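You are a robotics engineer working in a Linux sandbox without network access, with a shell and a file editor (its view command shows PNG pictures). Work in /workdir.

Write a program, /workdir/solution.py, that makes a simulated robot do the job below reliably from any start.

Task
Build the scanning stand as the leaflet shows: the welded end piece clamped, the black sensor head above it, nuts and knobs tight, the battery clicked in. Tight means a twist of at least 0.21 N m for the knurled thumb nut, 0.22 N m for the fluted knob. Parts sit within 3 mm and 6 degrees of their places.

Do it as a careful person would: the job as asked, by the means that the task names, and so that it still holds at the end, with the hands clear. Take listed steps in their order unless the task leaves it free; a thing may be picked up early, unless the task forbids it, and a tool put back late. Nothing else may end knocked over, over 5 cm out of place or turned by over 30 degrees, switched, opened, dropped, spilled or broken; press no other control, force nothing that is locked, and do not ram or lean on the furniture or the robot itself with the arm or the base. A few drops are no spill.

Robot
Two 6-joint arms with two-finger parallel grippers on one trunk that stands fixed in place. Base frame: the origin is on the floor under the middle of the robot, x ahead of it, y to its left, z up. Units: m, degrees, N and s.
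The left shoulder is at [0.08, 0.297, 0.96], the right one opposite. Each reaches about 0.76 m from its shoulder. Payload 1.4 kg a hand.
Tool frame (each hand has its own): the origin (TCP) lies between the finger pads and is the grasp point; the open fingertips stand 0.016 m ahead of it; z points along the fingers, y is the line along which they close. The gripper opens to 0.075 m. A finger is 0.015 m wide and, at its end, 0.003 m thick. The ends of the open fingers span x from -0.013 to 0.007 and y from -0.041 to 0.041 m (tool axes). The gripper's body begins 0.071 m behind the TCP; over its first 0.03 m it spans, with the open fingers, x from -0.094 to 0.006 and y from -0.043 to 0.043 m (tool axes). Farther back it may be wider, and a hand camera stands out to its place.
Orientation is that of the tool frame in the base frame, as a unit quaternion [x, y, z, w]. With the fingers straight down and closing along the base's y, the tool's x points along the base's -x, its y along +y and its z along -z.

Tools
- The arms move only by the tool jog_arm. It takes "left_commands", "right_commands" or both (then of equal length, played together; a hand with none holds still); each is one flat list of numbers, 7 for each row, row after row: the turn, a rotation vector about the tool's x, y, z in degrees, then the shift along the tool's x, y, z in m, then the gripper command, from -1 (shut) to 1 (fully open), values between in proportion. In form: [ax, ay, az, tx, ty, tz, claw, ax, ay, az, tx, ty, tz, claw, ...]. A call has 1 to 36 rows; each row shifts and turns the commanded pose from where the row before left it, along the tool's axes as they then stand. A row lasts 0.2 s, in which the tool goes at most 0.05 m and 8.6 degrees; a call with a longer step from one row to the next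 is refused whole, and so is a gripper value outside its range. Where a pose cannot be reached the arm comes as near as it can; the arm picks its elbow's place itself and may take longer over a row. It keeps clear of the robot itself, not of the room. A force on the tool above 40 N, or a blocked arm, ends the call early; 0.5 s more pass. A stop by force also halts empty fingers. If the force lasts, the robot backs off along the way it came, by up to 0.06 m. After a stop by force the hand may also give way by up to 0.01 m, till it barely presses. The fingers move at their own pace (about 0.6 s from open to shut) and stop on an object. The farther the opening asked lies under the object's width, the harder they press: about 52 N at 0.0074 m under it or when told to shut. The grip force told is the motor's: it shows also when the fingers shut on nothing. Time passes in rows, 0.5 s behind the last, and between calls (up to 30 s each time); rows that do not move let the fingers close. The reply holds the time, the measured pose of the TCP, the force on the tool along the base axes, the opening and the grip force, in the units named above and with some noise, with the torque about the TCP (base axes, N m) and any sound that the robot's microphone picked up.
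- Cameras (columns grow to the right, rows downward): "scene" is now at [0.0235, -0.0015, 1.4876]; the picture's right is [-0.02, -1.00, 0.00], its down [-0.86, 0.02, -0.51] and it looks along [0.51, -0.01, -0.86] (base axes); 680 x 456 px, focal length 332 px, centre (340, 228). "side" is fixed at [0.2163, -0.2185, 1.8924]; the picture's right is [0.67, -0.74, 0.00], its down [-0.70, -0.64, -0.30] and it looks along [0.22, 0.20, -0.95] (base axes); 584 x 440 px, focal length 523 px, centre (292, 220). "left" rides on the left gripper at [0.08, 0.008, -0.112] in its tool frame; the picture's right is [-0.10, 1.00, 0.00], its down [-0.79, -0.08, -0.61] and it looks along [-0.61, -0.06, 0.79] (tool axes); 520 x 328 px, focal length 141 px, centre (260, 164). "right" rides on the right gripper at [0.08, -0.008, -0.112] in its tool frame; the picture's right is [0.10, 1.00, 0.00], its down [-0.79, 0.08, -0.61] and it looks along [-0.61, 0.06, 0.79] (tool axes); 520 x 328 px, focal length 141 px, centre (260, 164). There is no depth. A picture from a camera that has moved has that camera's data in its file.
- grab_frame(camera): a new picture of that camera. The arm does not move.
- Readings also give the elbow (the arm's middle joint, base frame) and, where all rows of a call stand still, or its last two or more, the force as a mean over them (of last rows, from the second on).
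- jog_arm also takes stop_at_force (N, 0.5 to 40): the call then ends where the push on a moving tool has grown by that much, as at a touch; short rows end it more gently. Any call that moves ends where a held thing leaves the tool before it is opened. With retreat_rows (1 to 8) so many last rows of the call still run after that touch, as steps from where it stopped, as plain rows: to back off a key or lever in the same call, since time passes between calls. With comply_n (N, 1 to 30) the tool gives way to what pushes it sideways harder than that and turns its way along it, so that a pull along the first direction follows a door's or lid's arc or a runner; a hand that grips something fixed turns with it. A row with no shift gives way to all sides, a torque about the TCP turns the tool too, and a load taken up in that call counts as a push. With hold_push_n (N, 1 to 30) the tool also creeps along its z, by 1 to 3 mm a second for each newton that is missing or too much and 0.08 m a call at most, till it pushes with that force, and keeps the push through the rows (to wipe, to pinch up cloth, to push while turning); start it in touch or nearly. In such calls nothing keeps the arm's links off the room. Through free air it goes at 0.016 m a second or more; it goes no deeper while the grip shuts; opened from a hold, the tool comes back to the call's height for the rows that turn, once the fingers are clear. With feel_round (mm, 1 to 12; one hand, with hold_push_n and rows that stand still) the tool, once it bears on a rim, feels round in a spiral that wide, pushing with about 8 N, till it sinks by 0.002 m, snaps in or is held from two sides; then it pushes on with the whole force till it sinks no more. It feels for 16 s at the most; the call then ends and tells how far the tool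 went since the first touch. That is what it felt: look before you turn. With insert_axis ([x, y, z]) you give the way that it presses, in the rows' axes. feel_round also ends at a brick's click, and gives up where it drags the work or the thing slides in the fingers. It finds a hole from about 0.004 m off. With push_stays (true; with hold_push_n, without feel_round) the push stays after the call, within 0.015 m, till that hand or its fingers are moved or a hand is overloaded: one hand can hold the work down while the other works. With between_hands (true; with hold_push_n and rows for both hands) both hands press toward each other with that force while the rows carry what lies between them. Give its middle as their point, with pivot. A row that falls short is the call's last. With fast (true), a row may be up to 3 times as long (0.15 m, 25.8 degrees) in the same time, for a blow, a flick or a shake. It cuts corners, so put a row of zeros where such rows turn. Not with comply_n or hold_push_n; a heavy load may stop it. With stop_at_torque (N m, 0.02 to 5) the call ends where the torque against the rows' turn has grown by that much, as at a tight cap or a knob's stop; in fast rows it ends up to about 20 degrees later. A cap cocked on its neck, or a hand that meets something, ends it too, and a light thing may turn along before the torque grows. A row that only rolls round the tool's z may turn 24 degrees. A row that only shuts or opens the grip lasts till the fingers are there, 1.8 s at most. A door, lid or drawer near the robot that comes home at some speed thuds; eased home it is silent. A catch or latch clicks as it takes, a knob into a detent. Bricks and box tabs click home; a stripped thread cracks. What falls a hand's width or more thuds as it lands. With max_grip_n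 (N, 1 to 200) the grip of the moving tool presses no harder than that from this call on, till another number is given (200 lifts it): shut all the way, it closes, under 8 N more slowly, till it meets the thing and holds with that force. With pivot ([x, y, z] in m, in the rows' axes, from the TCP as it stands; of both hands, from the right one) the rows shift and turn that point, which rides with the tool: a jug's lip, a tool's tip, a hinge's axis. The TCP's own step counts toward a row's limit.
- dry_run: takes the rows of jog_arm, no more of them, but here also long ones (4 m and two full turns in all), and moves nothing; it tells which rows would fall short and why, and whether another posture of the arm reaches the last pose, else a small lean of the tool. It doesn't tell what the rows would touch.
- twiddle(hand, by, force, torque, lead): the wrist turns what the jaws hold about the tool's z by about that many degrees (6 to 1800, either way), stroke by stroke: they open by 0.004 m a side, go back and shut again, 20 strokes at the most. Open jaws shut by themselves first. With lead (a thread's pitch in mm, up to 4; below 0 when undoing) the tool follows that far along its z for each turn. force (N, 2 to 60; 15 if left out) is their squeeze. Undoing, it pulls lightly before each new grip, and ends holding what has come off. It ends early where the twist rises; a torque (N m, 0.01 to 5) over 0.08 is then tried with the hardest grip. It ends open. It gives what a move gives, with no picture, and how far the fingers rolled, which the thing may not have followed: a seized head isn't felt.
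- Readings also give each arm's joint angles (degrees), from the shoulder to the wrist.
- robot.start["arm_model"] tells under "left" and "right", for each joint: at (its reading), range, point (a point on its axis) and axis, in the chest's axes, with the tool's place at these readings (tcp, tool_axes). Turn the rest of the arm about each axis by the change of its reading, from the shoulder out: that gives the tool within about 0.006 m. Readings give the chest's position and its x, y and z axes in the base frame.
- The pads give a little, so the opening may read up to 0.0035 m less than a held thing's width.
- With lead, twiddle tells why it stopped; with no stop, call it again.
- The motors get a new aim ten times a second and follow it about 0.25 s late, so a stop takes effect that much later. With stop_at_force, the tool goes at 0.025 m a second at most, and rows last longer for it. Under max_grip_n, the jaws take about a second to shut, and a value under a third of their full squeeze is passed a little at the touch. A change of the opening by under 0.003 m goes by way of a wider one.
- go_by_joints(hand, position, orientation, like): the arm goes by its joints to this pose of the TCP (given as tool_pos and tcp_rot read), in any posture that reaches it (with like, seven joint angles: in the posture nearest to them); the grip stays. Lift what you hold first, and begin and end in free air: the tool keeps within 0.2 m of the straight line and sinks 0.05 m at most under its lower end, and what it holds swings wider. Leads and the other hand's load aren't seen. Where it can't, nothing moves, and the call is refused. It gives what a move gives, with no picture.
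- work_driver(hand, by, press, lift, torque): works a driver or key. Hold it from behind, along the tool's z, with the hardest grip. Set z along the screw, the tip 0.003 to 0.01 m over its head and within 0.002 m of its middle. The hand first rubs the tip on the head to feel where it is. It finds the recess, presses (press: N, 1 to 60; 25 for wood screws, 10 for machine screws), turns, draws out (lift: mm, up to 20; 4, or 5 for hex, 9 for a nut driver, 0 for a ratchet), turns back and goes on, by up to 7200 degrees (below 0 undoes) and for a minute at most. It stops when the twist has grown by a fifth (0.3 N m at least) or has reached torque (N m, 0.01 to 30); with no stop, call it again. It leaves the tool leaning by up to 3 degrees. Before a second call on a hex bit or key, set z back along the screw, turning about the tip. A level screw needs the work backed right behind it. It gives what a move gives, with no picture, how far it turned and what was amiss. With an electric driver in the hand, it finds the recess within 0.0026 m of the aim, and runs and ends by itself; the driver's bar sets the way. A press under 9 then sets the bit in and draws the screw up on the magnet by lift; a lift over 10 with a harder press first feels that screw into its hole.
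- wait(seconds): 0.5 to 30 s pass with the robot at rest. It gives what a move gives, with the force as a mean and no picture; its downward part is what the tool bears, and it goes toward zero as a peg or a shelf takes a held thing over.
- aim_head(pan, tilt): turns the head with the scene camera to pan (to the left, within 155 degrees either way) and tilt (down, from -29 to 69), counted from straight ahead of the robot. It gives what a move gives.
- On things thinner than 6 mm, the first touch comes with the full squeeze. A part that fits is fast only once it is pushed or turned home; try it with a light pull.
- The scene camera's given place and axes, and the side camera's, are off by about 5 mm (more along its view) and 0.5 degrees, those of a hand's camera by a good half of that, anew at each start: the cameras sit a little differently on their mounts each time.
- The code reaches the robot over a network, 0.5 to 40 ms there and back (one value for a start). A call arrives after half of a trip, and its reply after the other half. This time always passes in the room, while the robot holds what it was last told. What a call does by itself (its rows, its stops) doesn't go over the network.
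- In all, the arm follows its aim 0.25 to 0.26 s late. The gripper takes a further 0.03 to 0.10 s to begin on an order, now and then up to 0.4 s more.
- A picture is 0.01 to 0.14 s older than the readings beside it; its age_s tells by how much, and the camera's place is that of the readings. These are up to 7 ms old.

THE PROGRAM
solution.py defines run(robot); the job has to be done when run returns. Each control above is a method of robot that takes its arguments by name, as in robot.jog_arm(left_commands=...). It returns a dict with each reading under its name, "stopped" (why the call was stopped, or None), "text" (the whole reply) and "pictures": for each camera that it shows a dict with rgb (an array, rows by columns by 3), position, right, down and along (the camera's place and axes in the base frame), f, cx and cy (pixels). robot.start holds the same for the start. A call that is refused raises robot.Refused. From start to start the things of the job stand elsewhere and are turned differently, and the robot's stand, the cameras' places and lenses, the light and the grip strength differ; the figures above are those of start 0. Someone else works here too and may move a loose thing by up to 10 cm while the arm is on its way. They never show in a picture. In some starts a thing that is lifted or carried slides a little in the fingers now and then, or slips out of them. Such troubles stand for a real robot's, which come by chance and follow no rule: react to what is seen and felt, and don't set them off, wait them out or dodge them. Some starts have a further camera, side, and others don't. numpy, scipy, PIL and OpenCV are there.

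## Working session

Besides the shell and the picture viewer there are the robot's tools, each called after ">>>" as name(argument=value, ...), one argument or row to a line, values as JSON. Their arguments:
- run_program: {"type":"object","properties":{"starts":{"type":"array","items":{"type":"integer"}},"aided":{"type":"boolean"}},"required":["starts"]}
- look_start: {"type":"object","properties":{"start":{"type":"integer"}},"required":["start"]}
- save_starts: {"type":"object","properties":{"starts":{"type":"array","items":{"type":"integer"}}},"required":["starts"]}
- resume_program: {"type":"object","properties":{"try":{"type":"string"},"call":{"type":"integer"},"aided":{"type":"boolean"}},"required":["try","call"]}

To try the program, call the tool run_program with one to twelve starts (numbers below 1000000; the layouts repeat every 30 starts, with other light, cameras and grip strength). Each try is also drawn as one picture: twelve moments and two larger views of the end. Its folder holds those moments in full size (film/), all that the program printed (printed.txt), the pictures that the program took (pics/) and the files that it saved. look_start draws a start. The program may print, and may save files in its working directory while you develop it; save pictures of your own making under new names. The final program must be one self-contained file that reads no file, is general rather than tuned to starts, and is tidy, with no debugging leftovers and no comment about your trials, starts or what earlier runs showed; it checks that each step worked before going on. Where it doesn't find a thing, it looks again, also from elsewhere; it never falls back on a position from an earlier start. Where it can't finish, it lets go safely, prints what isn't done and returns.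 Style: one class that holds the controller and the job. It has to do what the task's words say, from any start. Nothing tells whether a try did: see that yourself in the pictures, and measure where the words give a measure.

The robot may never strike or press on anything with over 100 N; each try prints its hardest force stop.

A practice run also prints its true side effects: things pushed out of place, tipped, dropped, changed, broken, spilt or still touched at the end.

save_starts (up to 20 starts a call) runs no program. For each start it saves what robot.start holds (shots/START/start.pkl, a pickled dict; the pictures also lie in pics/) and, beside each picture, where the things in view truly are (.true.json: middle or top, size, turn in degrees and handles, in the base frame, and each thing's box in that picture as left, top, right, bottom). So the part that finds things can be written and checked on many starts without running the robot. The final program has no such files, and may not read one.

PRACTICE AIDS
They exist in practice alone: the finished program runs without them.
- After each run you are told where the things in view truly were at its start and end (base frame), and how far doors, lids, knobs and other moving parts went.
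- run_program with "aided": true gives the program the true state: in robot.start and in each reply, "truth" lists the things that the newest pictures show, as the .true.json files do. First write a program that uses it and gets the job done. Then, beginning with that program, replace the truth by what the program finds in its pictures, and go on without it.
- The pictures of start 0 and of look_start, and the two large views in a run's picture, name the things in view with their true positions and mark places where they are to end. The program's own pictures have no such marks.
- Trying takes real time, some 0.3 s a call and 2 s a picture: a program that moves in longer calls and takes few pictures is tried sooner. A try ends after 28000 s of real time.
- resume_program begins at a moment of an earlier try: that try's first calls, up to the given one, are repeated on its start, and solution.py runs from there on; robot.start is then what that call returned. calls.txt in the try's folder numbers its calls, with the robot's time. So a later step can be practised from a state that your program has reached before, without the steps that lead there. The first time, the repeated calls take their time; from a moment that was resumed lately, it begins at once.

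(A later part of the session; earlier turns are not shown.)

```bash
cd /workdir/dev; cat p50_parts.py p60_spot.py
```

```text
# ------------------------------------------------------------------- kit
# The bench's axes have their origin on the table top under the middle of the base plate.

DECK = 20
BLACK_RINGS = [(27, -50), (27, 50), (-27, 0)]
YELLOW_RINGS = [(-27, -50), (-27, 50)]
WHITE_RINGS = [(62, -100), (-62, 100)]
SPARE_HOLES = [(62, 0), (-62, 0), (62, 100), (-62, -100)]
HOLES = np.array([(*at, 0) for at in BLACK_RINGS + YELLOW_RINGS + WHITE_RINGS + SPARE_HOLES]) * MM

PLATE = joined(
    box(180, 340, 0, DECK, step=3),
    *[circle(11.3, DECK, *at) for at in BLACK_RINGS + YELLOW_RINGS + WHITE_RINGS],
    *[circle(4.9, DECK, *at) for at in SPARE_HOLES],
    *[painted('black', box(31.5, 31.5, DECK, 50, y=148 * s), window(18.7, 18.7, 50, y=148 * s),
              box(4, 13.5, DECK, 27, 14, 103 * s), box(4, 13.5, DECK, 27, -14, 103 * s))
      for s in SIDES],
    *[lathed((3, DECK), (3, 61), y=84 * s) for s in SIDES])
TABLE = joined(box(712, 1280, -40, 0, x=124, step=99))
LEAFLET = joined(box(2, 420, 0, 297, x=1, step=3))
RACKS = joined(
    box(88.5, 184, 0, 19, -121, 310, step=3),
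    box(95, 12, 0, 16.5, 7.5, 371.5), box(95, 12, 0, 16.5, 7.5, 392),
    box(38, 102, 0, 4, 113, 318), *[box(28.5, 28.5, 4, 27, 113, 318 + 32 * s) for s in SIDES],
    box(12, 180, 0, 4, -156), *[box(70, 12, 0, 14, -156, 90 * s) for s in SIDES])
POST_RACK = pose([(113 * MM, (318 + 32 * s) * MM, 4 * MM) for s in SIDES])

# What has the colour of a part on the plate and the racks without being one.
MARKS = joined(
    *[lathed((11.5, DECK - 1), (11.5, DECK), x=x, y=y)
      for x, y in BLACK_RINGS + YELLOW_RINGS + WHITE_RINGS],
    *[lathed((5.5, DECK - 1), (5.5, DECK), x=x, y=y)
      for x, y in SPARE_HOLES + [(x, y) for x in (-76, 76) for y in (-156, 156)]
      + [(x, y) for x in (-145, -97) for y in (239, 287, 335, 383)]],
    *[piece for s in SIDES for piece in (box(31.5, 31.5, DECK, 50, y=148 * s),
                                         box(32, 13.5, DECK, 27, y=103 * s))],
    box(95, 9, 0, 16.5, 7.5, 382))


def grips(height, width, ways=(0,), xs=(0,), bite=8, cost=0.0, tilts=range(-63, 73, 9)):
    """Grips at these points of a part, which the fingertips pass by the bite.

    The hand leans by each of the tilts toward each of the ways.
    """
    return [Record(width=width * MM, cost=cost, point=np.array([x, 0, height]) * MM,
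                   tool=pose((x * MM, 0, height * MM), way * Z) @ spin(Y, 180 - tilt)
                   @ pose((MM, 0, (bite - 16) * MM)))
            for x in xs for way in ways for tilt in tilts]


def kind(shape, folds, seats, depth, grips, rests=(0 * Y,)):
    """A sort of part.

    It looks alike so many times in a turn, sinks into its seats by the depth, and comes to rest
    tipped by the given rotation vectors.
    """
    tipped = pose(turn=rests)
    grips = [grip for grip in grips
             for balls in [hand_balls(0, round(grip.width / MM) + 8)]
             if room(apply(grip.tool, balls[:, :3]), balls[:, 3], [(shape, ORIGIN)]) > 0]
    return Record(shape=shape, twins=spin(Z, np.arange(folds) * 360 / folds), round=folds == ROUND,
                  colour=next(one.colour for one in shape.solids if one.colour), grips=grips,
                  rests=shifted(tipped, -apply(tipped, shape.points).min(1) * Z), depth=depth * MM,
                  seats=[pose(np.array(seat[:3]) * MM, seat[3] * Z) for seat in seats])


ROUND = 24
STEM = lathed((4.7, 0), (4.7, 14))
BOTH_WAYS, ACROSS = (0, 180), (90, 270)
ALL_ROUND = range(-171, 181, 9)
PEGS = ('rest button', 'locating pin', 'reference target')

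# The parts in the leaflet's order.
KINDS = {
    'rest button': kind(
        joined(STEM, painted('black', lathed((10, 14), (10, 28)))),
        ROUND, [(*at, 6, 0) for at in BLACK_RINGS], 14,
        grips(24, 20, bite=7) + grips(22, 20, bite=5, cost=0.3, tilts=ALL_ROUND),
        (0 * Y, 90 * Y, 70 * Y, 180 * Y)),
    'locating pin': kind(
        painted('brass', STEM, lathed((8, 14), (8, 28)), lathed((4, 28), (4, 34.5), (2.5, 41))),
        ROUND, [(*at, 6, 0) for at in YELLOW_RINGS], 14,
        grips(24, 16, bite=7) + grips(22, 16, bite=5, cost=0.3, tilts=ALL_ROUND),
        (0 * Y, 90 * Y)),
    'welded end piece': kind(
        painted('olive', box(130, 80, 0, 2.8), box(60, 40, 2.8, 43), window(56, 36, 43),
                circle(4.3, 2.8, 50, -27), circle(4.3, 2.8, -50, -27)),
        1, [(0, 0, 34, -90)], 13,
        grips(28, 40, BOTH_WAYS, bite=12) + grips(28, 60, ACROSS, bite=12, cost=0.5)),
    'strap clamp': kind(
        painted('red', box(10, 22, 0, 16.8, x=-22), circle(4.5, 27, -3),
                solid(np.r_[corners_of((-27, 16), (-11, 11), (16.8, 27)),
                            corners_of((27,), (-8.9, 8.9), (16.8, 22.5))])),
        1, [(0, -81, DECK, 90), (0, 81, DECK, -90)], 24,
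        grips(22, 22, BOTH_WAYS, (-8,)) + grips(25, 22, BOTH_WAYS, (-8,), bite=6, cost=0.3),
        (21 * Y, 0 * Y, 90 * X, -90 * X, 180 * X)),
    'knurled thumb nut': kind(
        painted('brass', lathed((13.7, 0), (13.7, 16)), circle(4, 16)),
        ROUND, [(0, -84, 47, 0), (0, 84, 47, 0)], 14,
        grips(11, 27) + grips(11, 27, bite=5, cost=0.3), (0 * Y, 90 * Y)),
    'reference target': kind(
        joined(STEM, lathed((4.2, 26), (4.2, 34)),
               painted('white', lathed((7.5, 14), (7.5, 26)), ball(12, 44))),
        ROUND, [(*at, 6, 0) for at in WHITE_RINGS], 14,
        grips(44, 24, tilts=range(-135, 136, 9)), (0 * Y, 81 * Y, 48 * Y)),
    'square post': kind(
        joined(painted('steel', box(18, 18, 0, 152)), lathed((3.8, 152), (3.8, 173))),
        4, [(0, -148, DECK, 0), (0, 148, DECK, 0)], 30,
        grips(135, 18, bite=16) + grips(100, 18, bite=16), (0 * Y, 90 * Y)),
    'sensor bridge': kind(
        painted('blue', box(324, 56, 0, 10, step=3), circle(18, 10),
                *[joined(box(5, 40, 10, 16, 43 * s), circle(4.4, 10, 148 * s)) for s in SIDES]),
        2, [(0, 0, 172, 90)], 21,
        grips(5, 56, bite=12) + grips(8, 56, bite=5, cost=1)
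        + grips(5, 56, xs=(-25, 25), bite=12, cost=3), (0 * X, 20 * X)),
    'fluted knob': kind(
        painted('black', lathed((8, 0), (8, 7)), lathed((17, 7), (17, 18), (11, 20.5), (3, 22))),
        ROUND, [(0, -148, 182, 0), (0, 148, 182, 0)], 11,
        grips(13, 34, bite=9) + grips(13, 34, bite=5, cost=0.3), (0 * Y, 38 * Y, 180 * Y)),
    'black sensor head': kind(
        joined(lathed((15.5, 0), (15.5, 15.5)), box(80, 50, 15.5, 21),
               painted('black', box(79, 49, 21, 73), box(50, 38, 73, 81), window(44, 32, 81))),
        2, [(0, 0, 166.5, 90)], 15.5,
        grips(55, 50, bite=14) + grips(62, 50, xs=(-20, 20), bite=14, cost=2)
        + grips(82, 50, (90,), bite=4, cost=4)),
    'battery': kind(
        painted('orange', box(42, 30, 0, 28)),
        2, [(0, 0, 239.5, 90)], 8, grips(21, 30) + grips(21, 42, (90,))),
}


# --------------------------------------------------------- spotting parts

def ramp(values, none, full):
    return np.clip((values - none) / (full - none), 0, 1)


def cover(view, bodies, colour=None):
    """The pixels that these bodies, or their solids of one colour, take up."""
    mask = np.zeros(view.rgb.shape[:2], np.uint8)
    for shape, frame in bodies:
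        for one in shape.solids:
            if colour in (None, one.colour):
                pixels, depth = project(view, apply(frame, one.corners))
                if depth.max() > 0.01:
                    corners = np.int32(pixels.clip(-1e4, 1e4) * 16)
                    cv2.fillConvexPoly(mask, cv2.convexHull(corners), 1, shift=4)
    return mask


def grown(mask, pixels):
    return cv2.dilate(mask, cv2.getStructuringElement(cv2.MORPH_ELLIPSE, (2 * pixels + 1,) * 2))


def colour_maps(view, screens):
    """For each colour of the kit, how much each pixel has it, judged against the table's wood."""
    spots = corners_of(np.arange(-0.21, 0.4, 0.02), np.arange(-0.57, 0.58, 0.02), (0.002,))
    pixels, depth = project(view, spots)
    bare = in_picture(view, pixels) & (depth > 0.03) & ~hidden(view.pose[:3, 3], spots, screens, 0)
    wood = sample(view.rgb, pixels[None, bare])[0] if bare.any() else view.rgb.reshape(-1, 3)
    red, green, blue = np.moveaxis(np.log(view.rgb / np.median(wood + 1, 0) + 0.04), 2, 0)
    blur = [cv2.GaussianBlur(one, (0, 0), 0.7) for one in (green - red, blue - green)]
    light, (greener, bluer) = np.maximum(red, green - 0.15), blur
    return {
        'black': ramp(light, -0.55, -0.95) * ramp(greener, -0.4, -0.2) * ramp(greener, 0.6, 0.4)
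        * ramp(bluer, -0.45, -0.2),
        'brass': ramp(bluer, -0.22, -0.5) * ramp(greener, -0.48, -0.36) * ramp(greener, 0.12, 0.04),
        'red': ramp(greener, -0.25, -0.5) * ramp(bluer, -0.45, -0.25),
        'orange': ramp(greener, -0.08, -0.2) * ramp(bluer, -0.04, -0.2),
        'steel': ramp(bluer + greener, 0.04, 0.14) * ramp(light, -1, -0.7),
        'white': ramp(np.maximum(bluer, bluer / 2 + 1.5 * greener), 0.06, 0.18)
        * ramp(light, -0.7, -0.3) * ramp(greener, 0.5, 0.35),
        'olive': np.maximum(ramp(greener - 0.55 * bluer, 0.05, 0.11) * ramp(greener, 0.02, 0.07),
                            ramp(light, -0.6, -1) * ramp(bluer, 0.15, 0))
        * ramp(greener, 0.45, 0.3) * ramp(greener, -0.25, -0.1),
        'blue': ramp(greener, 0.33, 0.55)}


def evidence(view, bodies):
    """For each colour: 1 where it shows unexplained, -1 where not, near 0 where things confuse."""
    fixed = [(PLATE, ORIGIN), (RACKS, ORIGIN)]
    rows, columns = np.indices(view.rgb.shape[:2])
    ground = ray_to_height(view, np.dstack([columns, rows]), 0.015) - TABLE.middle
    on_table = (np.abs(ground[..., :2]) < TABLE.solids[0].half[:2] + 0.01).all(-1)
    on_table &= ground[..., 0] + np.abs(ground[..., 1]) < 0.8
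    grey = grown(cover(view, fixed), 2) > 0
    busy = (grown(cover(view, bodies + [(MARKS, ORIGIN)]), 2) > 0) | ~on_table
    maps = {}
    for colour, share in view.colours.items():
        confusing = busy | grey & (colour in ('white', 'steel', 'olive'))
        trust = np.where(share > 0.5, np.where(confusing, 0.1, 1), np.where(busy, 0.3, 1))
        maps[colour] = np.float32((2 * share - 1) * trust)
    return maps


def likeness(view, maps, kind, frame, screens=(), slide=0.0):
    """How much the picture looks like the part at this pose, up to about 2.

    The part may slide level by this share of its size in the picture; its best pose comes second.
    """
    middle = apply(frame, kind.shape.middle)
    pixels, depth = project(view, apply(frame, kind.shape.points))
    places, tangents = outline(view, kind.shape, frame, screens, 100)
    if depth.min() < 0.02 or len(places) < 6:
        return 0.0, frame
    corner, size = np.floor(pixels.min(0)) - 5, np.int32(np.ptp(pixels, axis=0)) + 12
    crop = Record(pose=view.pose, focal=view.focal, centre=view.centre - corner,
                  rgb=np.empty((*size[::-1], 0)))
    inside = cover(crop, [(kind.shape, frame)], kind.colour)
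    whole = grown(cover(crop, [(kind.shape, frame)]), 1)
    steps = np.linspace(-1, 1, 11) * slide * np.sqrt(whole.sum()) if slide else (0,)
    shifts = corners_of(steps, steps, (0,))[:, None, :2]

    def over(mask):
        spots = np.argwhere(mask)[:, ::-1] + corner
        return sample(maps[kind.colour], spots[::len(spots) // 250 + 1] + shifts)

    if not inside.any():
        return 0.0, frame
    frames = shifted(np.repeat(frame[None], len(shifts), 0), ray_to_height(
        view, project(view, middle)[0] + shifts[:, 0], middle[2]) - middle if slide else 0)
    score = (over(inside).mean(1) - 1.5 * over(grown(whole, 2) - whole).clip(0, 1).mean(1)
             + 1.5 * edge_support(view, frames, places, tangents, 1 if slide else 0))
    return score.max(), frames[np.argmax(score)]


def ground_height(points):
    """The height of the table, the plate or the peg block under these points."""
    heights = np.zeros(points.shape[:-1])
    for one in (PLATE.solids[0], RACKS.solids[0]):
        heights[(np.abs(points - one.middle) < one.half)[..., :2].all(-1)] = 2 * one.half[2]
    return heights


def higher_than(level, bodies):
    """The bodies without those of their solids that end at this level or under it."""
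    return [(Record(points=shape.points, solids=[
        one for one in shape.solids if apply(frame, one.corners)[:, 2].max() > level + MM]), frame)
        for shape, frame in bodies]


def blobs(view, maps, kind, centre, reach):
    """Places within reach of the centre where the part's colour gathers."""
    steps, found = np.arange(-reach, reach, 3 * MM), []
    for level in (0, DECK * MM):
        grid = corners_of(centre[0] + steps, centre[1] + steps, (level,))
        grid = grid.reshape(len(steps), len(steps), 3)
        pixels, depth = project(view, grid + min(kind.shape.middle[2], 0.035) * Z)
        share = sample(maps[kind.colour], pixels) * (in_picture(view, pixels) & (depth > 0.03))
        share = cv2.GaussianBlur(ramp(share, 0.12, 1), (0, 0), 0.45 * kind.shape.radius / (3 * MM),
                                 borderType=cv2.BORDER_CONSTANT)
        peaks = (share >= cv2.dilate(share, np.ones((5, 5)))) & (share > 0.08)
        if level:
            peaks &= ground_height(grid) > 0
        found += zip(share[peaks], grid[peaks])
    return [place for _, place in sorted(found, key=lambda one: -one[0])]


def rest_poses(kind, rests, step):
    """Poses in which the part can lie with its middle over the origin, and how odd each is."""
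    for rest in rests:
        folds = len(kind.twins) if abs(rest[2, 2]) > 0.99 else 1
        odd = 0.25 * (rest[2, 2] < 0.9)
        for yaw in np.arange(0, 360 / folds - 1, 30 if odd else step):
            frame = spin(Z, yaw) @ rest
            yield shifted(frame, -apply(frame, kind.shape.middle) * (1, 1, 0)), odd


def settled(shots, kind, frame, tip=1.0, rise=1.5 * MM):
    """The part's likeness and pose after a fit to these (view, maps, screens) shots."""
    freedom = np.diag([6 * MM, 6 * MM, rise, tip, tip, 12])
    frame = fit([(view, screens) for view, _, screens in shots], kind.shape, frame, freedom,
                (4, 3, 2, 2) if len(shots) > 1 else (3, 2, 2, 2)).pose
    return np.mean([likeness(view, maps, kind, frame, screens)[0]
                    for view, maps, screens in shots]), frame


def best_pose(shots, kind, place):
    """The likeness and pose of a part that rests about here."""
    view, maps, _ = shots[0]
    guesses = [(*likeness(view, maps, kind, shifted(frame, place), slide=0.45), odd)
               for frame, odd in rest_poses(kind, kind.rests, 5 if kind.shape.radius > 0.1 else 15)]
    guesses.sort(key=lambda one: one[2] - one[0])
    rise, fits = 10 * MM if kind.shape.radius > 0.1 else 1.5 * MM, []
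    for score, frame, odd in guesses[:2 + 2 * len(shots)]:
        if score >= guesses[0][0] - 0.5:
            frame = likeness(view, maps, kind, frame, slide=0.15)[1]
            score, frame = settled(shots, kind, frame, rise=rise)
            fits.append((score - odd - 0.15 * (place[2] > 0), frame))
    return max(fits, key=lambda one: one[0])


LIKELY = 0.7

# Large parts are looked for first, so that their patches are not taken for small ones.
SEARCH_ORDER = [('sensor bridge', 'welded end piece', 'battery'),
                ('black sensor head', 'strap clamp'),
                ('fluted knob', 'rest button', 'knurled thumb nut', 'locating pin',
                 'reference target'),
                ('square post',)]


def middle_of(part):
    return apply(part.pose, part.kind.shape.middle)


def apart(a, b):
    """The level distance between points."""
    return np.linalg.norm((a - b)[..., :2], axis=-1)
```

```bash
cd /workdir/dev; cat p70_motion.py p80_calib.py
```

```text
# -------------------------------------------------------------- the job

WIDE_OPEN = 0.075
MOVE_COST = 2.5


class StandBuilder:
    """Finds the parts, and puts them together in the leaflet's order."""

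    def __init__(self, robot):
        self.robot = robot
        self.chance = np.random.default_rng(0)
        self.fixtures = [(TABLE, ORIGIN), (PLATE, ORIGIN), (RACKS, ORIGIN)]
        self.trunk = []
        self.parts = []
        self.scene_pose = None
        self.arms = [self.new_arm('left', 1), self.new_arm('right', -1)]
        self.read(robot.start)

    def new_arm(self, name, side):
        stand = pose((0.06, 0.3 * side, 0.96))
        return Record(name=name, side=side, stand=stand, foot=stand, mount=None, errors=USUAL,
                      spread=np.diag(DOUBT ** 2), joints=None, command=None, synced=False,
                      drag=np.array([-DRAG, DRAG]), ways=np.zeros(6), opening=WIDE_OPEN,
                      part=None, hold=None)

    # ---------------------------------------------------------- moving

    def read(self, reply):
        """Takes the readings of a reply into the arms' state."""
        for arm in self.arms:
            arm.angles = list(reply[f'{arm.name}_joint angles'])
            arm.gap = max(0.0, reply[f'{arm.name}_finger_gap'])
            arm.force = np.array(reply.get(f'{arm.name}_mean force')
                                 or reply[f'{arm.name}_wrist_force'])
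            arm.moment = np.array(reply[f'{arm.name}_moment'])
            signs = (-arm.side, 1, 1, 1, arm.side, arm.side)
            tool = chain((np.delete(arm.angles, 2) - (0, 0, 90, 90, 90, 0)) * signs)[-1]
            tool[:3, 3] = reply[f'{arm.name}_tool_pos'] - arm.stand[:3, 3]
            before, arm.joints = arm.joints, joints_for(tool)
            if arm.command is None:
                arm.command = arm.joints - strain(arm.joints, tool[:3, 3], arm.force, arm.moment)
                arm.synced = False
            if before is not None:
                self.forget(arm, np.exp(-np.abs(arm.joints - before).max() / 20))
            arm.sides = np.tanh((arm.command - arm.joints) / DRAG * 2)
            self.locate(arm)
        return reply

    @staticmethod
    def locate(arm):
        arm.tool = true_tool(arm, arm.errors)
        arm.posture = arm.joints + joint_errors(arm.errors, arm.joints, arm.sides)
        if arm.part:
            arm.part.pose = arm.tool @ arm.hold

    @staticmethod
    def forget(arm, kept):
        """Lets the part of the hand's error that follows no rule fade to this share."""
        share = np.ones_like(DOUBT)
        share[WANDER] = kept
        arm.errors = arm.errors * share
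        arm.spread = arm.spread * np.outer(share, share) + np.diag((1 - share ** 2) * DOUBT ** 2)

    def send(self, arm, commands, **options):
        """Plays these joint commands, one or more rows each; returns the last reply.

        A nearly straight elbow is moved slowly, since the hand then lags its readings.
        """
        commands = np.array([arm.command, *commands])
        claw = float(np.clip(2 * arm.opening / WIDE_OPEN - 1, -1, 1))
        aims, rows = chain(commands)[-1], []
        lags = np.abs(np.diff(straightness(commands[:, 2] - STRAIGHT))) * 14
        for aim, goal, lag in zip(aims, aims[1:], lags):
            count = 1 + int(max(np.linalg.norm(goal[:3, 3] - aim[:3, 3]) / 0.048, lag,
                                np.linalg.norm(turn_between(aim, goal)) / 8.4))
            steps = between(aim, goal, np.arange(count + 1) / count)
            rows += [[*turn_between(ORIGIN, change), *change[:3, 3], claw]
                     for change in inverse(steps[:-1]) @ steps[1:]]
        for first in range(0, len(rows), 36):
            flat = np.ravel(rows[first:first + 36]).tolist()
            reply = self.robot.jog_arm(**{f'{arm.name}_commands': flat}, **options)
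            if reply['stopped']:
                break
        arm.command = None if reply['stopped'] else commands[-1]
        return self.read(reply)

    def sync(self, arm):
        """Gives the arm an absolute command, so that it is known where the next rows start."""
        aim = arm.stand @ chain(arm.command)[-1]
        try:
            self.read(self.robot.go_by_joints(
                hand=arm.name, position=aim[:3, 3].tolist(), like=arm.angles,
                orientation=Rotation.from_matrix(aim[:3, :3]).as_quat().tolist()))
            arm.synced = True
        except self.robot.Refused:
            arm.synced = False

    def follow(self, arm, path, free=True, lead=0, rest=1, **options):
        """Moves through these true postures, leading each joint by its friction.

        In free air the friction is learnt from how far the joints trail at the end.
        """
        ways = []
        for step in np.diff(path, axis=0, prepend=[arm.posture]):
            arm.ways = np.clip(arm.ways + step / DRAG * 6, -1, 1)
            ways.append(arm.ways)
        ways = np.array(ways)
        drag = arm.drag.mean(0) + ways * np.diff(arm.drag, axis=0) / 2
        commands = list(path - joint_errors(arm.errors, path - arm.errors[OFFSET], ways)
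                        + drag + lead)
        reply = self.send(arm, commands + commands[-1:] * rest, **options)
        if free and reply['stopped']:
            raise RuntimeError(f"the {arm.name} arm was {reply['stopped']}")
        if free and np.linalg.norm(np.diff(chain(np.array([arm.command, arm.joints]))[-1]
                                           [:, :3, 3], axis=0)) > 0.03:
            arm.command, arm.synced = arm.joints, False
            raise RuntimeError(f'the {arm.name} arm fell short of its way')
        if free:
            surplus = arm.command - arm.joints - drag[-1]
            weights = np.clip([-arm.ways, arm.ways], 0, 1)
            arm.drag = np.clip(arm.drag + 0.7 * weights * surplus,
                               [-2.5 * DRAG, -0.3 * DRAG], [0.3 * DRAG, 2.5 * DRAG])
        return reply

    def glide(self, arm, tool, step=0.012, **options):
        """Moves the tool straight to this pose."""
        count = 1 + int(max(np.linalg.norm(tool[:3, 3] - arm.tool[:3, 3]) / step,
                            np.linalg.norm(turn_between(arm.tool, tool)) / 6))
        tools = between(arm.tool, tool, np.arange(1, count + 1) / count)
        return self.follow(arm, posture(arm, tools), **options)

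    def open_to(self, arm, opening, **options):
        arm.opening = min(opening, WIDE_OPEN)
        return self.send(arm, [arm.command] * 2, **options)

    def bodies(self, arm=None, without=None, alone=False):
        """All that may stand in the way of this arm, or in a camera's view."""
        skipped = (without, arm and arm.part)
        return (self.fixtures + (self.trunk if arm else [])
                + [(part.kind.shape, part.pose) for part in self.parts
                   if not any(part is other for other in skipped)]
                + [body for other in self.arms if other is not arm and not alone
                   for body in arm_bodies(other)])

    def travel(self, arm, tool):
        """Moves the tool to this pose, round everything on the bench."""
        if not arm.synced:
            self.sync(arm)
        corners = self.route(arm, tool)
        places = chain(corners)[-1][:, :3, 3]
        rows = np.maximum(np.linalg.norm(np.diff(places, axis=0), axis=1) / 0.04,
                          np.abs(np.diff(corners, axis=0)).max(1) / 8)
        marks = np.r_[0, np.cumsum(rows + 1e-6)]
        count = int(marks[-1]) + 4
        pace = np.minimum(np.minimum(np.arange(count), np.arange(count)[::-1]) + 1, 3)
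        stops = np.cumsum(pace) / pace.sum() * marks[-1]
        self.follow(arm, np.stack([np.interp(stops, marks, one) for one in corners.T], 1))

    def route(self, arm, tool):
        """The corners, as postures, of a short way with room to spare."""
        bodies, gap, load = self.bodies(arm), max(arm.gap, arm.opening), np.zeros((0, 4))
        if arm.part:
            edges = arm.part.kind.shape.edges
            points = apply(arm.hold, edges[::len(edges) // 70 + 1, :3])
            load = np.c_[points, np.full(len(points), 2 * MM)]
        ends = np.array([arm.posture, posture(arm, tool)])
        at_ends = arm_room(arm, ends, gap, bodies, load)
        nodes = np.vstack([self.detours(arm, ends[0]), self.detours(arm, ends[1])])
        nodes = np.r_[ends, nodes[arm_room(arm, nodes, gap, bodies, load) > 0.004]]
        places = chain(nodes)[-1][:, :3, 3]
        lengths = (np.linalg.norm(places[:, None] - places, axis=2) + 0.03
                   + np.abs(nodes[:, None] - nodes).max(2) * 0.002)

        @cache
        def spare(first, second):
            count = 3 + int(lengths[first, second] / 0.012)
            postures = np.linspace(nodes[first], nodes[second], count)
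            away = np.linalg.norm(chain(postures)[-1][:, None, :3, 3] - places[:2], axis=2)
            free = arm_room(arm, postures, gap, bodies, load)
            return np.where(free > (at_ends - MM + 0.15 * away).min(1), np.inf, free).min()

        for wanted in (0.022, 0.012, 0.004):
            costs = lengths.copy()
            while True:
                earlier = dijkstra(costs, indices=1, return_predecessors=True)[1]
                if earlier[0] < 0:
                    break
                way = [0]
                while way[-1] != 1:
                    way.append(earlier[way[-1]])
                tight = next((leg for leg in zip(way, way[1:]) if spare(*leg) < wanted), None)
                if tight is None:
                    return nodes[way]
                costs[tight] = costs[tight[::-1]] = 0
        raise RuntimeError(f'the {arm.name} arm finds no free way')

    def detours(self, arm, joints):
        """Postures above this one and drawn back from it, also with the wrist straightened."""
        plain, out = joints * (1, 1, 1, 1, 0, 0), spin(Z, joints[0])[:3, 0]
        shifts = [up * Z - back * out for up in (0.03, 0.08, 0.14, 0.21, 0.3)
                  for back in (0, 0.04, 0.11, 0.22)]
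        tools = np.array([shifted(true_chain(arm, one)[-1], shift)
                          for one in (joints, plain) for shift in shifts])
        postures = posture(arm, tools)
        return postures[leeway(arm, postures) > 0]

    def parking(self, arm):
        return arm.foot @ chain(np.array([48 * arm.side, -3, 9, -42, 0, 0.0]))[-1]

    def park(self, arm):
        if np.linalg.norm(arm.tool[:3, 3] - self.parking(arm)[:3, 3]) > 0.04:
            self.travel(arm, self.parking(arm))

    # ----------------------------------------------------- calibrating

    def picture(self, camera):
        return view_of(self.robot.grab_frame(camera=camera)['pictures'][camera])

    def find_bench(self):
        """Clears the head camera's view, and finds the base plate in it."""
        for arm in self.arms:
            self.sync(arm)
            self.glide(arm, self.parking(arm), step=0.035)
        for tilt in (56, 50, 62):
            self.read(self.robot.aim_head(pan=0, tilt=tilt))
            view = self.picture('scene')
            guess = sweep(view, PLATE, pose((0.52, 0, 0.74)), (0.2, 0.3, 12))
            best = fit([(view, [])], PLATE, guess, np.c_[LEVEL * 0.03, LEVEL_TURN * 5,
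                                                         camera_freedom(view, guess[:3, 3])],
                       (5, 4, 3, 2, 2, 2), most=600)
            if best.found > 0.55:
                bench = pose(best.pose[:3, 3], heading(best.pose[:3, 0]) * Z)
                self.scene_pose = inverse(best.pose) @ view.pose
                for arm in self.arms:
                    arm.foot = inverse(bench) @ arm.stand
                    self.locate(arm)
                view.pose = self.scene_pose
                self.trunk = [(TRUNK, inverse(bench))]
                leaning = pose((0.22, 0, 0), 30 * Y)
                self.fixtures.append((LEAFLET, sweep(view, LEAFLET, leaning, (0.1, 0.2, 18))))
                return view
        raise RuntimeError('the base plate is not to be seen')

    def learn(self, arm, view, screens, shape, camera_for, far=False):
        """Corrects the arm's errors by how a known shape shows in a picture of its camera.

        camera_for gives the camera's pose in the shape's axes for given errors.
        """
        view.pose = camera_for(arm.errors)
        values, vectors = np.linalg.eigh(arm.spread / np.outer(DOUBT, DOUBT))
        root = DOUBT[:, None] * vectors * np.sqrt(values.clip(0, None))
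        seeming = view.pose @ inverse(camera_for(arm.errors + 0.01 * root.T))
        turns = Rotation.from_matrix(seeming[:, :3, :3]).as_rotvec(degrees=True)
        freedom = 100 * np.c_[apply(seeming, shape.middle) - shape.middle, turns].T
        if far:
            best = search(view, screens, shape, ORIGIN, freedom)
        else:
            best = fit([(view, screens)], shape, ORIGIN, freedom, (5, 4, 3, 2, 2, 2), most=500)
        if best.count < 100 or best.found < 0.6 or np.linalg.norm(best.amounts) > 8:
            return False
        arm.errors = arm.errors + root @ best.amounts
        arm.spread = root @ np.linalg.solve(np.eye(len(root)) + best.told / 2, root.T)
        view.pose = camera_for(arm.errors)
        return True

    def look(self, arm, far=False):
        """A picture from the hand, whose pose is corrected by the base plate where that shows."""
        def on_hand(errors):
            return arm.mount @ small_motion(errors[..., MOUNT])

        view = self.picture(arm.name)
        if arm.mount is None:
            arm.mount = inverse(arm.stand @ chain(arm.joints)[-1]) @ view.pose
        if far:
            self.learn(arm, view, [], finger_outline(arm.gap), on_hand, far)
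        self.forget(arm, 0.97)
        screens = self.bodies(arm)[2:] + arm_bodies(arm)[-1:]
        if arm.part:
            screens.append((arm.part.kind.shape, arm.part.pose))
        view.anchored = self.learn(arm, view, screens, PLATE,
                                   lambda errors: true_tool(arm, errors) @ on_hand(errors), far)
        self.locate(arm)
        view.robot = [body for one in self.arms for body in arm_bodies(one)[-(one is arm):]]
        return view

    def overview(self):
        """A picture from the head, with the arms out of the way."""
        for arm in self.arms:
            self.park(arm)
        view = self.picture('scene')
        view.pose = self.scene_pose
        view.robot = [body for arm in self.arms for body in arm_bodies(arm)]
        return view

    def viewpoints(self, arm, target, nearest, farthest, margin=0.025, without=None):
        """Tool poses, with room round them, from which the hand's camera sees this point."""
        count, uniform = 5000, self.chance.uniform
        swing = heading(target - arm.foot[:3, 3])
        tools = (spin(Z, swing + uniform(-80, 80, count)) @ spin(Y, uniform(-80, 0, count))
                 @ spin(Z, uniform(-90, 90, count)) @ FINGERS_DOWN)
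        rays = unit(np.c_[uniform(-0.42, -0.1, count), uniform(-0.5, 0.5, count), np.ones(count)])
        spots = EYE + rays * uniform(nearest, farthest, (count, 1))
        tools = shifted(tools, target - np.einsum('nij,nj->ni', tools[:, :3, :3], spots))
        tools = tools[leeway(arm, posture(arm, tools)) > 12][:500]
        free = arm_room(arm, posture(arm, tools), WIDE_OPEN, self.bodies(arm), enough=2 * margin)
        tools = tools[free > margin]
        return tools[~hidden(target, apply(tools, EYE), self.bodies(arm, without), 0)]

    def calibrate(self, arm):
        """Looks at the base plate from unlike postures till the arm's errors are known."""
        seen = []
        for _ in range(16):
            tools = self.viewpoints(arm, 0.03 * Z, 0.2, 0.36, 0.03 if seen else 0.06)
            eyes = apply(tools, EYE)
            bent = posture(arm, tools)[:, 2] > STRAIGHT + 40 * (len(seen) < 3)
            tools = tools[bent & (angle(eyes, Z) < (65 if seen else 50))]
            postures = posture(arm, tools)
            if seen:
                merit = np.linalg.norm((postures[:, None] - seen) * (3, 1, 1, 1, 1, 0.5),
                                       axis=2).min(1)
            else:
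                merit = -np.abs(postures[:, 4:]).sum(1)
            self.travel(arm, tools[np.argmax(merit)])
            if self.look(arm, far=True).anchored:
                seen.append(postures[np.argmax(merit)])
            if len(seen) == 7:
                return self.park(arm)
        raise RuntimeError(f'the {arm.name} camera does not find the base plate')
```

```bash
cd /workdir/dev; cat p81_find.py p82_plan.py p83_handle.py dbg.py e8.py
```

```text
    # --------------------------------------------------- finding parts

    def shots(self, views, without=None):
        """Each view with its colour evidence and with what may hide a part in it."""
        known = self.fixtures[3:] + [(part.kind.shape, part.pose) for part in self.parts
                                     if part is not without]
        shots = []
        for view in views:
            screens = self.fixtures[1:3] + known + view.robot
            if view.colours is None:
                view.colours = colour_maps(view, screens)
            shots.append((view, evidence(view, known + view.robot), screens))
        return shots

    def lacking(self, name):
        return len(KINDS[name].seats) - sum(part.name == name for part in self.parts)

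    def spot(self, views, centre, reach, wanted):
        """Adds the parts of the wanted kinds that show within reach of the centre."""
        def add(name, score, frame):
            self.parts.append(Record(name=name, kind=KINDS[name], pose=frame, seat=None,
                                     score=score + 0.5 * len(views)))

        for frame in POST_RACK if 'square post' in wanted else ():
            vacant = all(apart(part.pose[:3, 3], frame[:3, 3]) > 0.015 for part in self.parts)
            if vacant and apart(frame[:3, 3], centre) < reach:
                score, frame = settled(self.shots(views), KINDS['square post'], frame)
                if score > 0.2:
                    add('square post', score + 1, frame)
        for names in SEARCH_ORDER:
            names = [name for name in names
                     if name in wanted and (self.lacking(name) or name != 'square post')]
            shots, found, taken = names and self.shots(views), [], []
            for name in names:
                kind = KINDS[name]
                for place in blobs(*shots[0][:2], kind, centre, reach)[:len(kind.seats) * 5 - 2]:
                    score, frame = best_pose(shots, kind, place)
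                    size = cover(views[0], [(kind.shape, frame)], kind.colour).sum() + 1
                    if score > LIKELY:
                        found.append((score + 0.3 * np.log(size), score, frame, name))
            for _, score, frame, name in sorted(found, key=lambda one: -one[0]):
                body = [(KINDS[name].shape, frame)]
                mask = cover(views[0], body)
                if (mask & cover(views[0], taken)).sum() < 0.35 * mask.sum():
                    add(name, score, frame)
                    taken += body
            for name in names:
                while self.lacking(name) < 0:
                    self.drop_from_list(min(self.loose(name), key=lambda part: part.score))

    def loose(self, name=None):
        return [part for part in self.parts if part.seat is None and name in (None, part.name)
                and not any(part is arm.part for arm in self.arms)]

    def drop_from_list(self, part):
        self.parts = [other for other in self.parts if other is not part]

    def shows(self, views, part):
        """How much the views look like the part where it is thought to be."""
        return settled(self.shots(views, part), part.kind, part.pose)[0]

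    def renew(self, views, centre, reach):
        """Finds the loose parts round this point afresh; hidden ones are kept as they were."""
        stale = [part for part in self.loose() if apart(middle_of(part), centre) < reach]
        for part in stale:
            self.drop_from_list(part)
        colours = [part.kind.colour for part in stale]
        self.spot(views, centre, reach + 0.02, [name for name in KINDS if self.lacking(name)
                                                or KINDS[name].colour in colours])
        for part in stale:
            alone = all(apart(middle_of(part), middle_of(other)) > 0.02 for other in self.loose())
            if alone and self.lacking(part.name) and self.shows(views, part) > -0.35:
                part.score = 0
                self.parts.append(part)

    def measure(self, views, part):
        """Fits a part closely, and lets it lean or stand higher if the views ask for that."""
        shots = self.shots(views, part)
        score, part.pose = settled(shots, part.kind, part.pose, tip=0.3)
        free_score, free = settled(shots, part.kind, part.pose, tip=15, rise=10 * MM)
        free_score, free = settled(shots, part.kind, free, tip=15, rise=10 * MM)
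        if free_score > score and angle(free[:3, 2], part.pose[:3, 2]) > 4:
            part.pose = free


    def take_turn(self, arm):
        """Gets the other arm out of this one's way."""
        for other in self.arms:
            if other is not arm:
                self.park(other)

    def close_views(self, point, size, without=None):
        """Two pictures of a place, from unlike sides, by the nearer hand."""
        arm = min(self.arms, key=lambda one: apart(one.foot[:3, 3], point))
        self.take_turn(arm)
        arm.opening, views = WIDE_OPEN, []
        tools = np.vstack([self.viewpoints(arm, point, near + size, near + size + 0.08,
                                           without=without) for near in (0.13, 0.21, 0.29)])
        if not len(tools):
            raise RuntimeError('no hand can look there')
        eyes = apply(tools, EYE) - point
        cost = (np.abs(angle(eyes, Z) - 33) / 20 + np.linalg.norm(eyes, axis=1) * 12
                + np.abs(posture(arm, tools) - arm.posture).max(1) / 150)
        for _ in range(2):
            best = np.argmin(cost)
            self.travel(arm, tools[best])
            views.append(self.look(arm))
            cost += 3 * ramp(angle(eyes, eyes[best]), 50, 0)
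        return views

    def find(self, name, near):
        """A loose part of this kind, freshly seen from close by."""
        for _ in range(6):
            if not self.loose(name):
                self.spot([self.overview()], 0.1 * X, 0.64, [name])
            if not self.loose(name):
                break
            part = min(self.loose(name), key=lambda one: apart(middle_of(one), near))
            middle = middle_of(part)
            views = self.close_views(middle + 0.01 * Z, part.kind.shape.radius, part)
            self.renew(views, middle, 0.06)
            for part in self.loose(name):
                if apart(middle_of(part), middle) < 0.03:
                    self.measure(views, part)
                    return part
        raise RuntimeError(f'no {name} is to be found')

    # -------------------------------------------------------- planning

    def pose_costs(self, arm, tools, width, lift, bodies):
        """How awkward it is to grip at each of these tool poses and to come and go from above."""
        costs = np.full(len(tools), np.inf)
        postures = posture(arm, np.array([shifted(tools, up * Z)
                                          for up in (0, 6 * MM, lift / 2, lift)]))
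        within = leeway(arm, postures).min(0) > 0
        if within.any():
            postures = postures[:, within]
            free = arm_room(arm, postures, width + 10 * MM, bodies, enough=0.016)
            cost = (3 * ramp(free[1:].min(0), 0.016, 0) ** 3
                    + 2 * ramp(leeway(arm, postures).min(0), 15, 0) ** 2
                    + 2 * ramp(postures[..., 2].min(0) - STRAIGHT, 45, 5) ** 2)
            costs[within] = np.where(free.min(0) > 0.8 * MM, cost, np.inf)
        return costs

    def grip_costs(self, arm, part, frames, grips, fussy=1):
        """For each of these poses of the part and each grip, the cost and the tool's pose."""
        bodies, lift = self.bodies(arm, part, alone=True), part.kind.depth + 0.01
        tools = (np.array(frames)[:, None, None] @ part.kind.twins
                 @ np.array([grip.tool for grip in grips])[:, None])
        costs = np.zeros(tools.shape[:3]) + [[grip.cost] for grip in grips]
        for width in {grip.width for grip in grips}:
            alike = [grip.width == width for grip in grips]
            costs[:, alike] += self.pose_costs(arm, tools[:, alike].reshape(-1, 4, 4), width, lift,
                                               bodies).reshape(len(frames), sum(alike), -1)
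        sight = angle(apply(tools, EYE) - np.array(frames)[:, None, None, :3, 3], Z)
        costs += fussy * ((sight - 35) / 45) ** 2 + (angle(tools[..., :3, 2], -Z) / 70) ** 2
        best = costs.argmin(2)
        return costs.min(2), np.take_along_axis(tools, best[..., None, None, None], 2)[:, :, 0]

    def stations(self, part, rests):
        """Free poses, on the table or the plate, in which the part can rest for a new grip."""
        shape, bodies = part.kind.shape, self.bodies(None, part, alone=True)
        spots = corners_of(np.arange(-0.185, 0.1, 0.015), np.arange(-0.48, 0.49, 0.015), (0,))
        spots[:, 2] = ground_height(spots)
        free, stations = np.zeros(len(spots)), []
        for level in (0, DECK * MM):
            on = np.isclose(spots[:, 2], level)
            free[on] = room(spots[on, None] + np.outer((0.004, 0.025, 0.05), Z), 0,
                            higher_than(level, bodies), 0.12)
        merit = np.minimum(free, shape.radius + 0.025) - 0.05 * apart(spots, -0.08 * X)
        for _ in range(9):
            spot = spots[np.argmax(merit)]
            merit[apart(spots, spot) < 0.075] = -1
            frames = shifted(np.array([frame for frame, _ in rest_poses(part.kind, rests, 22.5)]),
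                             spot)
            points = apply(frames, shape.points)
            feet = points[..., 2] < spot[2] + MM
            borne = (np.isclose(ground_height(points), spot[2]) & (points[..., 0] > -0.22)
                     & (apart(points[..., None, :], HOLES).min(-1) > 0.007))
            spare = room(points, 0, higher_than(spot[2], bodies))
            stations += [Record(pose=frame, depth=0, seat=None, cost=1 - 30 * more)
                         for frame, more, firm in zip(frames, spare, (borne | ~feet).all(1))
                         if firm and more > 0.008]
        return stations

    def sockets(self, part):
        """Empty holes of the plate in which the part can stand for a new grip."""
        frames = {'square post': part.kind.seats}.get(part.name, [])
        if part.name in PEGS:
            frames = pose(np.c_[SPARE_HOLES, [6] * 4] * MM)
        return [Record(pose=frame, depth=part.kind.depth, seat=None, cost=0) for frame in frames
                if all(apart(other.pose[:3, 3], frame[:3, 3]) > 0.02 for other in self.parts)]

    def plan(self, part, goal):
        """The arm, grip and target of the first move on the cheapest way of a part to its goal."""
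        kind, targets = part.kind, [Record(pose=part.pose, cost=0), goal]
        costs = np.array([[self.grip_costs(arm, part, [one.pose], kind.grips, fussy)[0][0]
                           for arm in self.arms] for one, fussy in zip(targets, (0.5, 2))])
        standing = part.name in PEGS or part.name == 'square post'
        for stage, enough in enumerate((2 * MOVE_COST + 0.5, 4 * MOVE_COST, np.inf)):
            sums = costs[:, None] + costs
            moves = sums.min((2, 3)) + MOVE_COST + [one.cost for one in targets]
            total, then = dijkstra(moves.T, indices=1, return_predecessors=True)
            if total[0] < enough:
                arm, grip = np.unravel_index(sums[0, then[0]].argmin(), costs.shape[1:])
                return self.arms[arm], kind.grips[grip], targets[then[0]]
            more = (self.stations(part, kind.rests[1:]) if stage else self.sockets(part)
                    if standing else self.stations(part, kind.rests[:1]))
            if more and stage < 2:
                targets += more
                costs = np.r_[costs, np.stack([
                    self.grip_costs(arm, part, [one.pose for one in more], kind.grips)[0]
                    for arm in self.arms], 1)]
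        return None

    # -------------------------------------------------------- handling

    def approach(self, arm, tool, within=0.8 * MM):
        """Glides to a pose, and makes up for what friction leaves undone."""
        for _ in range(3):
            self.glide(arm, tool)
            if np.linalg.norm(arm.tool[:3, 3] - tool[:3, 3]) < within:
                break

    def track(self, arm, part):
        """Looks whether a part is still where it was, and refines its pose."""
        shots = self.shots([self.look(arm)], part)
        turn = 0.01 if part.kind.round and abs(part.pose[2, 2]) > 0.95 else 2
        best = fit([shots[0][::2]], part.kind.shape, part.pose,
                   np.diag([2 * MM, 2 * MM, MM, 0.3, 0.3, turn]), (5, 4, 3, 2, 2, 2))
        if best.count > 30 and likeness(*shots[0][:2], part.kind, best.pose, shots[0][2])[0] < 0:
            raise RuntimeError(f'the {part.name} has been moved')
        part.pose = best.pose
        return best

    def pick(self, arm, part, grip):
        self.take_turn(arm)
        tool = self.grip_costs(arm, part, [part.pose], [grip], 0.5)[1][0, 0]
        grasp, bodies = inverse(part.pose) @ tool, self.bodies(arm, part)
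        top = apply(part.pose, part.kind.shape.points)[:, 2].max()
        hover = max(top + 0.022 - tool[2, 3], 0.025)
        way = posture(arm, np.array([shifted(tool, up * Z) for up in (0, hover / 2, hover)]))
        arm.opening = max((min(grip.width + more * MM, WIDE_OPEN) for more in (24, 17, 10)),
                          key=lambda gap: round(min(arm_room(arm, way, gap, bodies).min(), 0.005), 3))
        self.travel(arm, shifted(tool, hover * Z))
        for up in (0.008, 0):
            self.track(arm, part)
            self.approach(arm, shifted(part.pose @ grasp, up * Z), 1.2 * MM + up)
        self.open_to(arm, 0, max_grip_n=200)
        if abs(arm.gap - grip.width + MM) > 0.005:
            raise RuntimeError(f'the fingers missed the {part.name}')
        hold = inverse(arm.tool) @ part.pose
        point = apply(hold, grip.point)
        across = hold[:3, :3] @ grasp[:3, 1]
        hold = about(point, pose(-point[1] * Y, unit(np.cross(across, Y)) * angle(across, Y))) @ hold
        arm.part, arm.hold, arm.grip = part, hold, grip
        self.glide(arm, shifted(arm.tool, (part.kind.depth + 0.01) * Z), step=0.008)

    def feel_hold(self, arm, slack=1.0):
        """Looks how the part sits in the fingers."""
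        part, view = arm.part, self.look(arm)
        axes, freedom = arm.tool[:3, :3], np.zeros((6, 6))
        turns = axes * (1, 2.5, 0.01 if part.kind.round else 0.7)
        lever = middle_of(part) - apply(part.pose, arm.grip.point)
        freedom[:3, :3] = axes * (1.2 * MM, 0.5 * MM, 1.2 * MM)
        freedom[:, 3:] = np.r_[np.cross(np.radians(turns.T), lever).T, turns]
        best = fit([(view, view.robot + self.bodies(arm)[1:])], part.kind.shape, part.pose,
                   freedom * slack, (5, 4, 3, 2, 2, 2))
        arm.hold = inverse(arm.tool) @ best.pose
        self.locate(arm)
        return best

    def place(self, arm, target):
        part = arm.part
        self.feel_hold(arm)
        grip = Record(**{**vars(arm.grip), 'tool': inverse(arm.hold)})
        goal = self.grip_costs(arm, part, [target.pose], [grip], 2)[1][0, 0] @ arm.hold

        def tool_at(height):
            return shifted(goal, height * Z) @ inverse(arm.hold)

        self.travel(arm, tool_at(target.depth + 0.01))
        self.feel_hold(arm)
        self.insert(arm, goal, target.depth, tool_at)
        self.release(arm)
        part.pose, part.seat = goal, target.seat

    def release(self, arm):
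        part = arm.part
        self.follow(arm, [arm.posture], free=False)
        arm.part = None
        self.open_to(arm, arm.gap + 0.012)
        top = apply(part.pose, part.kind.shape.points)[:, 2].max()
        self.glide(arm, shifted(arm.tool, np.clip(top + 0.022 - arm.tool[2, 3], 0.02, 0.04) * Z))


import pickle, time, builtins, traceback
np.set_printoptions(precision=1,suppress=True,linewidth=200,floatmode='fixed')
_f = open('out.txt', 'w')
def log(*a): builtins.print(*a, file=_f, flush=True)
def six(T): return np.r_[T[:3,3]*1e3,turn_between(ORIGIN,T)]
class Spy:
    def __init__(s, r): s.r = r; s.start = r.start; s.Refused = r.Refused; s.n = 0; s.t = 0; s.truth = []; s.last = None
    def __getattr__(s, name):
        def call(**k):
            out = getattr(s.r, name)(**k); s.n += 1; s.t = out.get('t', s.t)
            if name == 'grab_frame': s.truth = out.get('truth') or []
            else: s.last = out
            return out
        return call
def short(x):
    if isinstance(x, Record): return getattr(x, 'name', None) or (f'found {x.found:.2f}/{x.count} amt {x.amounts}' if hasattr(x, 'found') else f'grip{six(x.tool)}' if hasattr(x, 'width') else f'target{six(x.pose)} seat {x.seat}' if hasattr(x, 'seat') else 'R')
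    if isinstance(x, np.ndarray): return str(six(x) if x.shape == (4, 4) else x * 1e3)
    if isinstance(x, (list, tuple)): return ' '.join(short(y) for y in x)
    return f'{x:.4g}' if isinstance(x, float) else '' if callable(x) or isinstance(x, dict) or x is None else str(x)
class Dbg(StandBuilder):
    def __init__(s, robot): super().__init__(Spy(robot)); s.file = open('log.pkl', 'wb'); s.k = 0; s.depth = 0
    def keep(s, view, **more):
        d = {k: v for k, v in vars(view).items() if k in ('pose', 'focal', 'centre', 'anchored')}
        d['png'] = cv2.imencode('.png', view.rgb.astype(np.uint8))[1]
        d.update(n=s.robot.n, truth=s.robot.truth, parts=[(p.name, p.pose, p.seat) for p in s.parts], leaflet=s.fixtures[-1][1],
                 held=[(a.part.name, a.part.pose) for a in s.arms if a.part],
                 arms=[{k: v for k, v in vars(a).items() if k not in ('part', 'spread')} for a in s.arms], **more)
        pickle.dump(d, s.file); s.file.flush(); s.k += 1
    def look(s, arm, far=False):
        before = arm.tool; v = super().look(arm, far)
        log('  ' * s.depth + f'look#{s.k}', arm.name[0], *([np.r_[(arm.tool[:3,3]-before[:3,3])*1e3, turn_between(before, arm.tool)]] if v.anchored else []))
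        s.keep(v, cam=arm.name); return v
    def overview(s):
        v = super().overview(); log('  ' * s.depth + f'scene#{s.k}'); s.keep(v, cam='scene'); return v
    def read(s, r):
        extra = [l for l in r.get('text', '').split('\n') if l and not l.startswith(('t:', 'left_', 'right_', 'chest', 'head pan'))]
        if hasattr(s, 'k') and (extra or r.get('stopped')): log('  ' * s.depth + f'!! n{s.robot.n}', r.get('stopped'), '|', ' / '.join(extra)[:400])
        return super().read(r)
    def checkpoint(s):
        s.read(s.robot.wait(seconds=.5))
        for p in s.parts: del p.kind
        pickle.dump({k: v for k, v in vars(s).items() if k not in ('robot', 'file', 'k', 'depth')}, open(f'state{s.robot.n}.pkl', 'wb')); log('CHECKPOINT', s.robot.n)
        for p in s.parts: p.kind = KINDS[p.name]
    def restore(s, path):
        vars(s).update(pickle.load(open(path, 'rb'))); s.robot.n = int(path.split('state')[-1][:-4])
        for p in s.parts: p.kind = KINDS[p.name]
        s.read(s.robot.start)
def traced(name, entry):
    def call(s, *a, **k):
        if entry: log('  ' * s.depth + f'{name} n{s.robot.n} t{s.robot.t:.0f}', short(a))
        s.depth += entry
        try: out = getattr(StandBuilder, name)(s, *a, **k)
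        except RuntimeError as e: log('  ' * s.depth + 'RAISED', name, e); raise
        finally: s.depth -= entry
        if short(out): log('  ' * (s.depth + entry) + name + ' ->', short(out))
        return out
    if hasattr(StandBuilder, name): setattr(Dbg, name, call)
for _n in 'calibrate find plan pick place insert release screw recover verify fetch survey fit_part'.split(): traced(_n, 1)
for _n in 'track feel_hold'.split(): traced(_n, 0)
def insert(s,arm,goal,depth,tool_at):
    part=arm.part
    off=lambda: np.r_[(part.pose[:3,3]-goal[:3,3]-depth*Z)*1e3,turn_between(goal,part.pose)]
    if depth==0:
        s.approach(arm,tool_at(.003)); s.glide(arm,tool_at(-.001),step=.002,free=False); log('   set',off()); return
    for k in range(5):
        s.approach(arm,tool_at(depth+.003),.5*MM); log('   above',off())
        s.glide(arm,tool_at(depth-.005),step=.002,free=False); log('   down',off(),arm.force)
        s.feel_hold(arm,.5); log('   seen',off())
        if off()[2]<-2.7: break
        s.glide(arm,tool_at(depth+.008))
    else:
        s.approach(arm,tool_at(depth+.002),.5*MM)
        r=s.send(arm,[arm.command]*3,hold_push_n=8,feel_round=4,insert_axis=(arm.tool[:3,:3].T@-Z).tolist()); arm.command=None; s.read(r); log('   felt',off(),arm.force); s.sync(arm); s.feel_hold(arm); log('   seen',off())
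    s.glide(arm,tool_at(-.003),step=.003,free=False); log('   bottom',off(),arm.force)
    for f in (8,16):
        s.follow(arm,[posture(arm,tool_at(-.002))],free=False,lead=strain(arm.posture,apply(inverse(arm.foot),part.pose[:3,3]),-f*Z),rest=3); log('   press',f,off(),arm.force)
    s.feel_hold(arm,.5); log('   seen',off())
StandBuilder.insert=insert; traced('insert',1)
def run(robot):
    s=Dbg(robot); s.find_bench(); s.spot([s.overview()],.1*X,.64,KINDS); log('lack',[n for n in KINDS if s.lacking(n)])
    for a in s.arms: s.calibrate(a); log(a.errors[OFFSET],a.errors[SHORT])
    try:
        for name in list(KINDS)[:4]:
            for i,F in enumerate(KINDS[name].seats):
                s.checkpoint(); goal=Record(pose=F,depth=KINDS[name].depth,seat=i,cost=0); near=F[:3,3]
                for k in range(4):
                    part=s.find(name,near); arm,grip,target=s.plan(part,goal); s.pick(arm,part,grip); s.place(arm,target); near=part.pose[:3,3]
                    if target is goal: break
        s.checkpoint()
    except Exception: log(traceback.format_exc())
```

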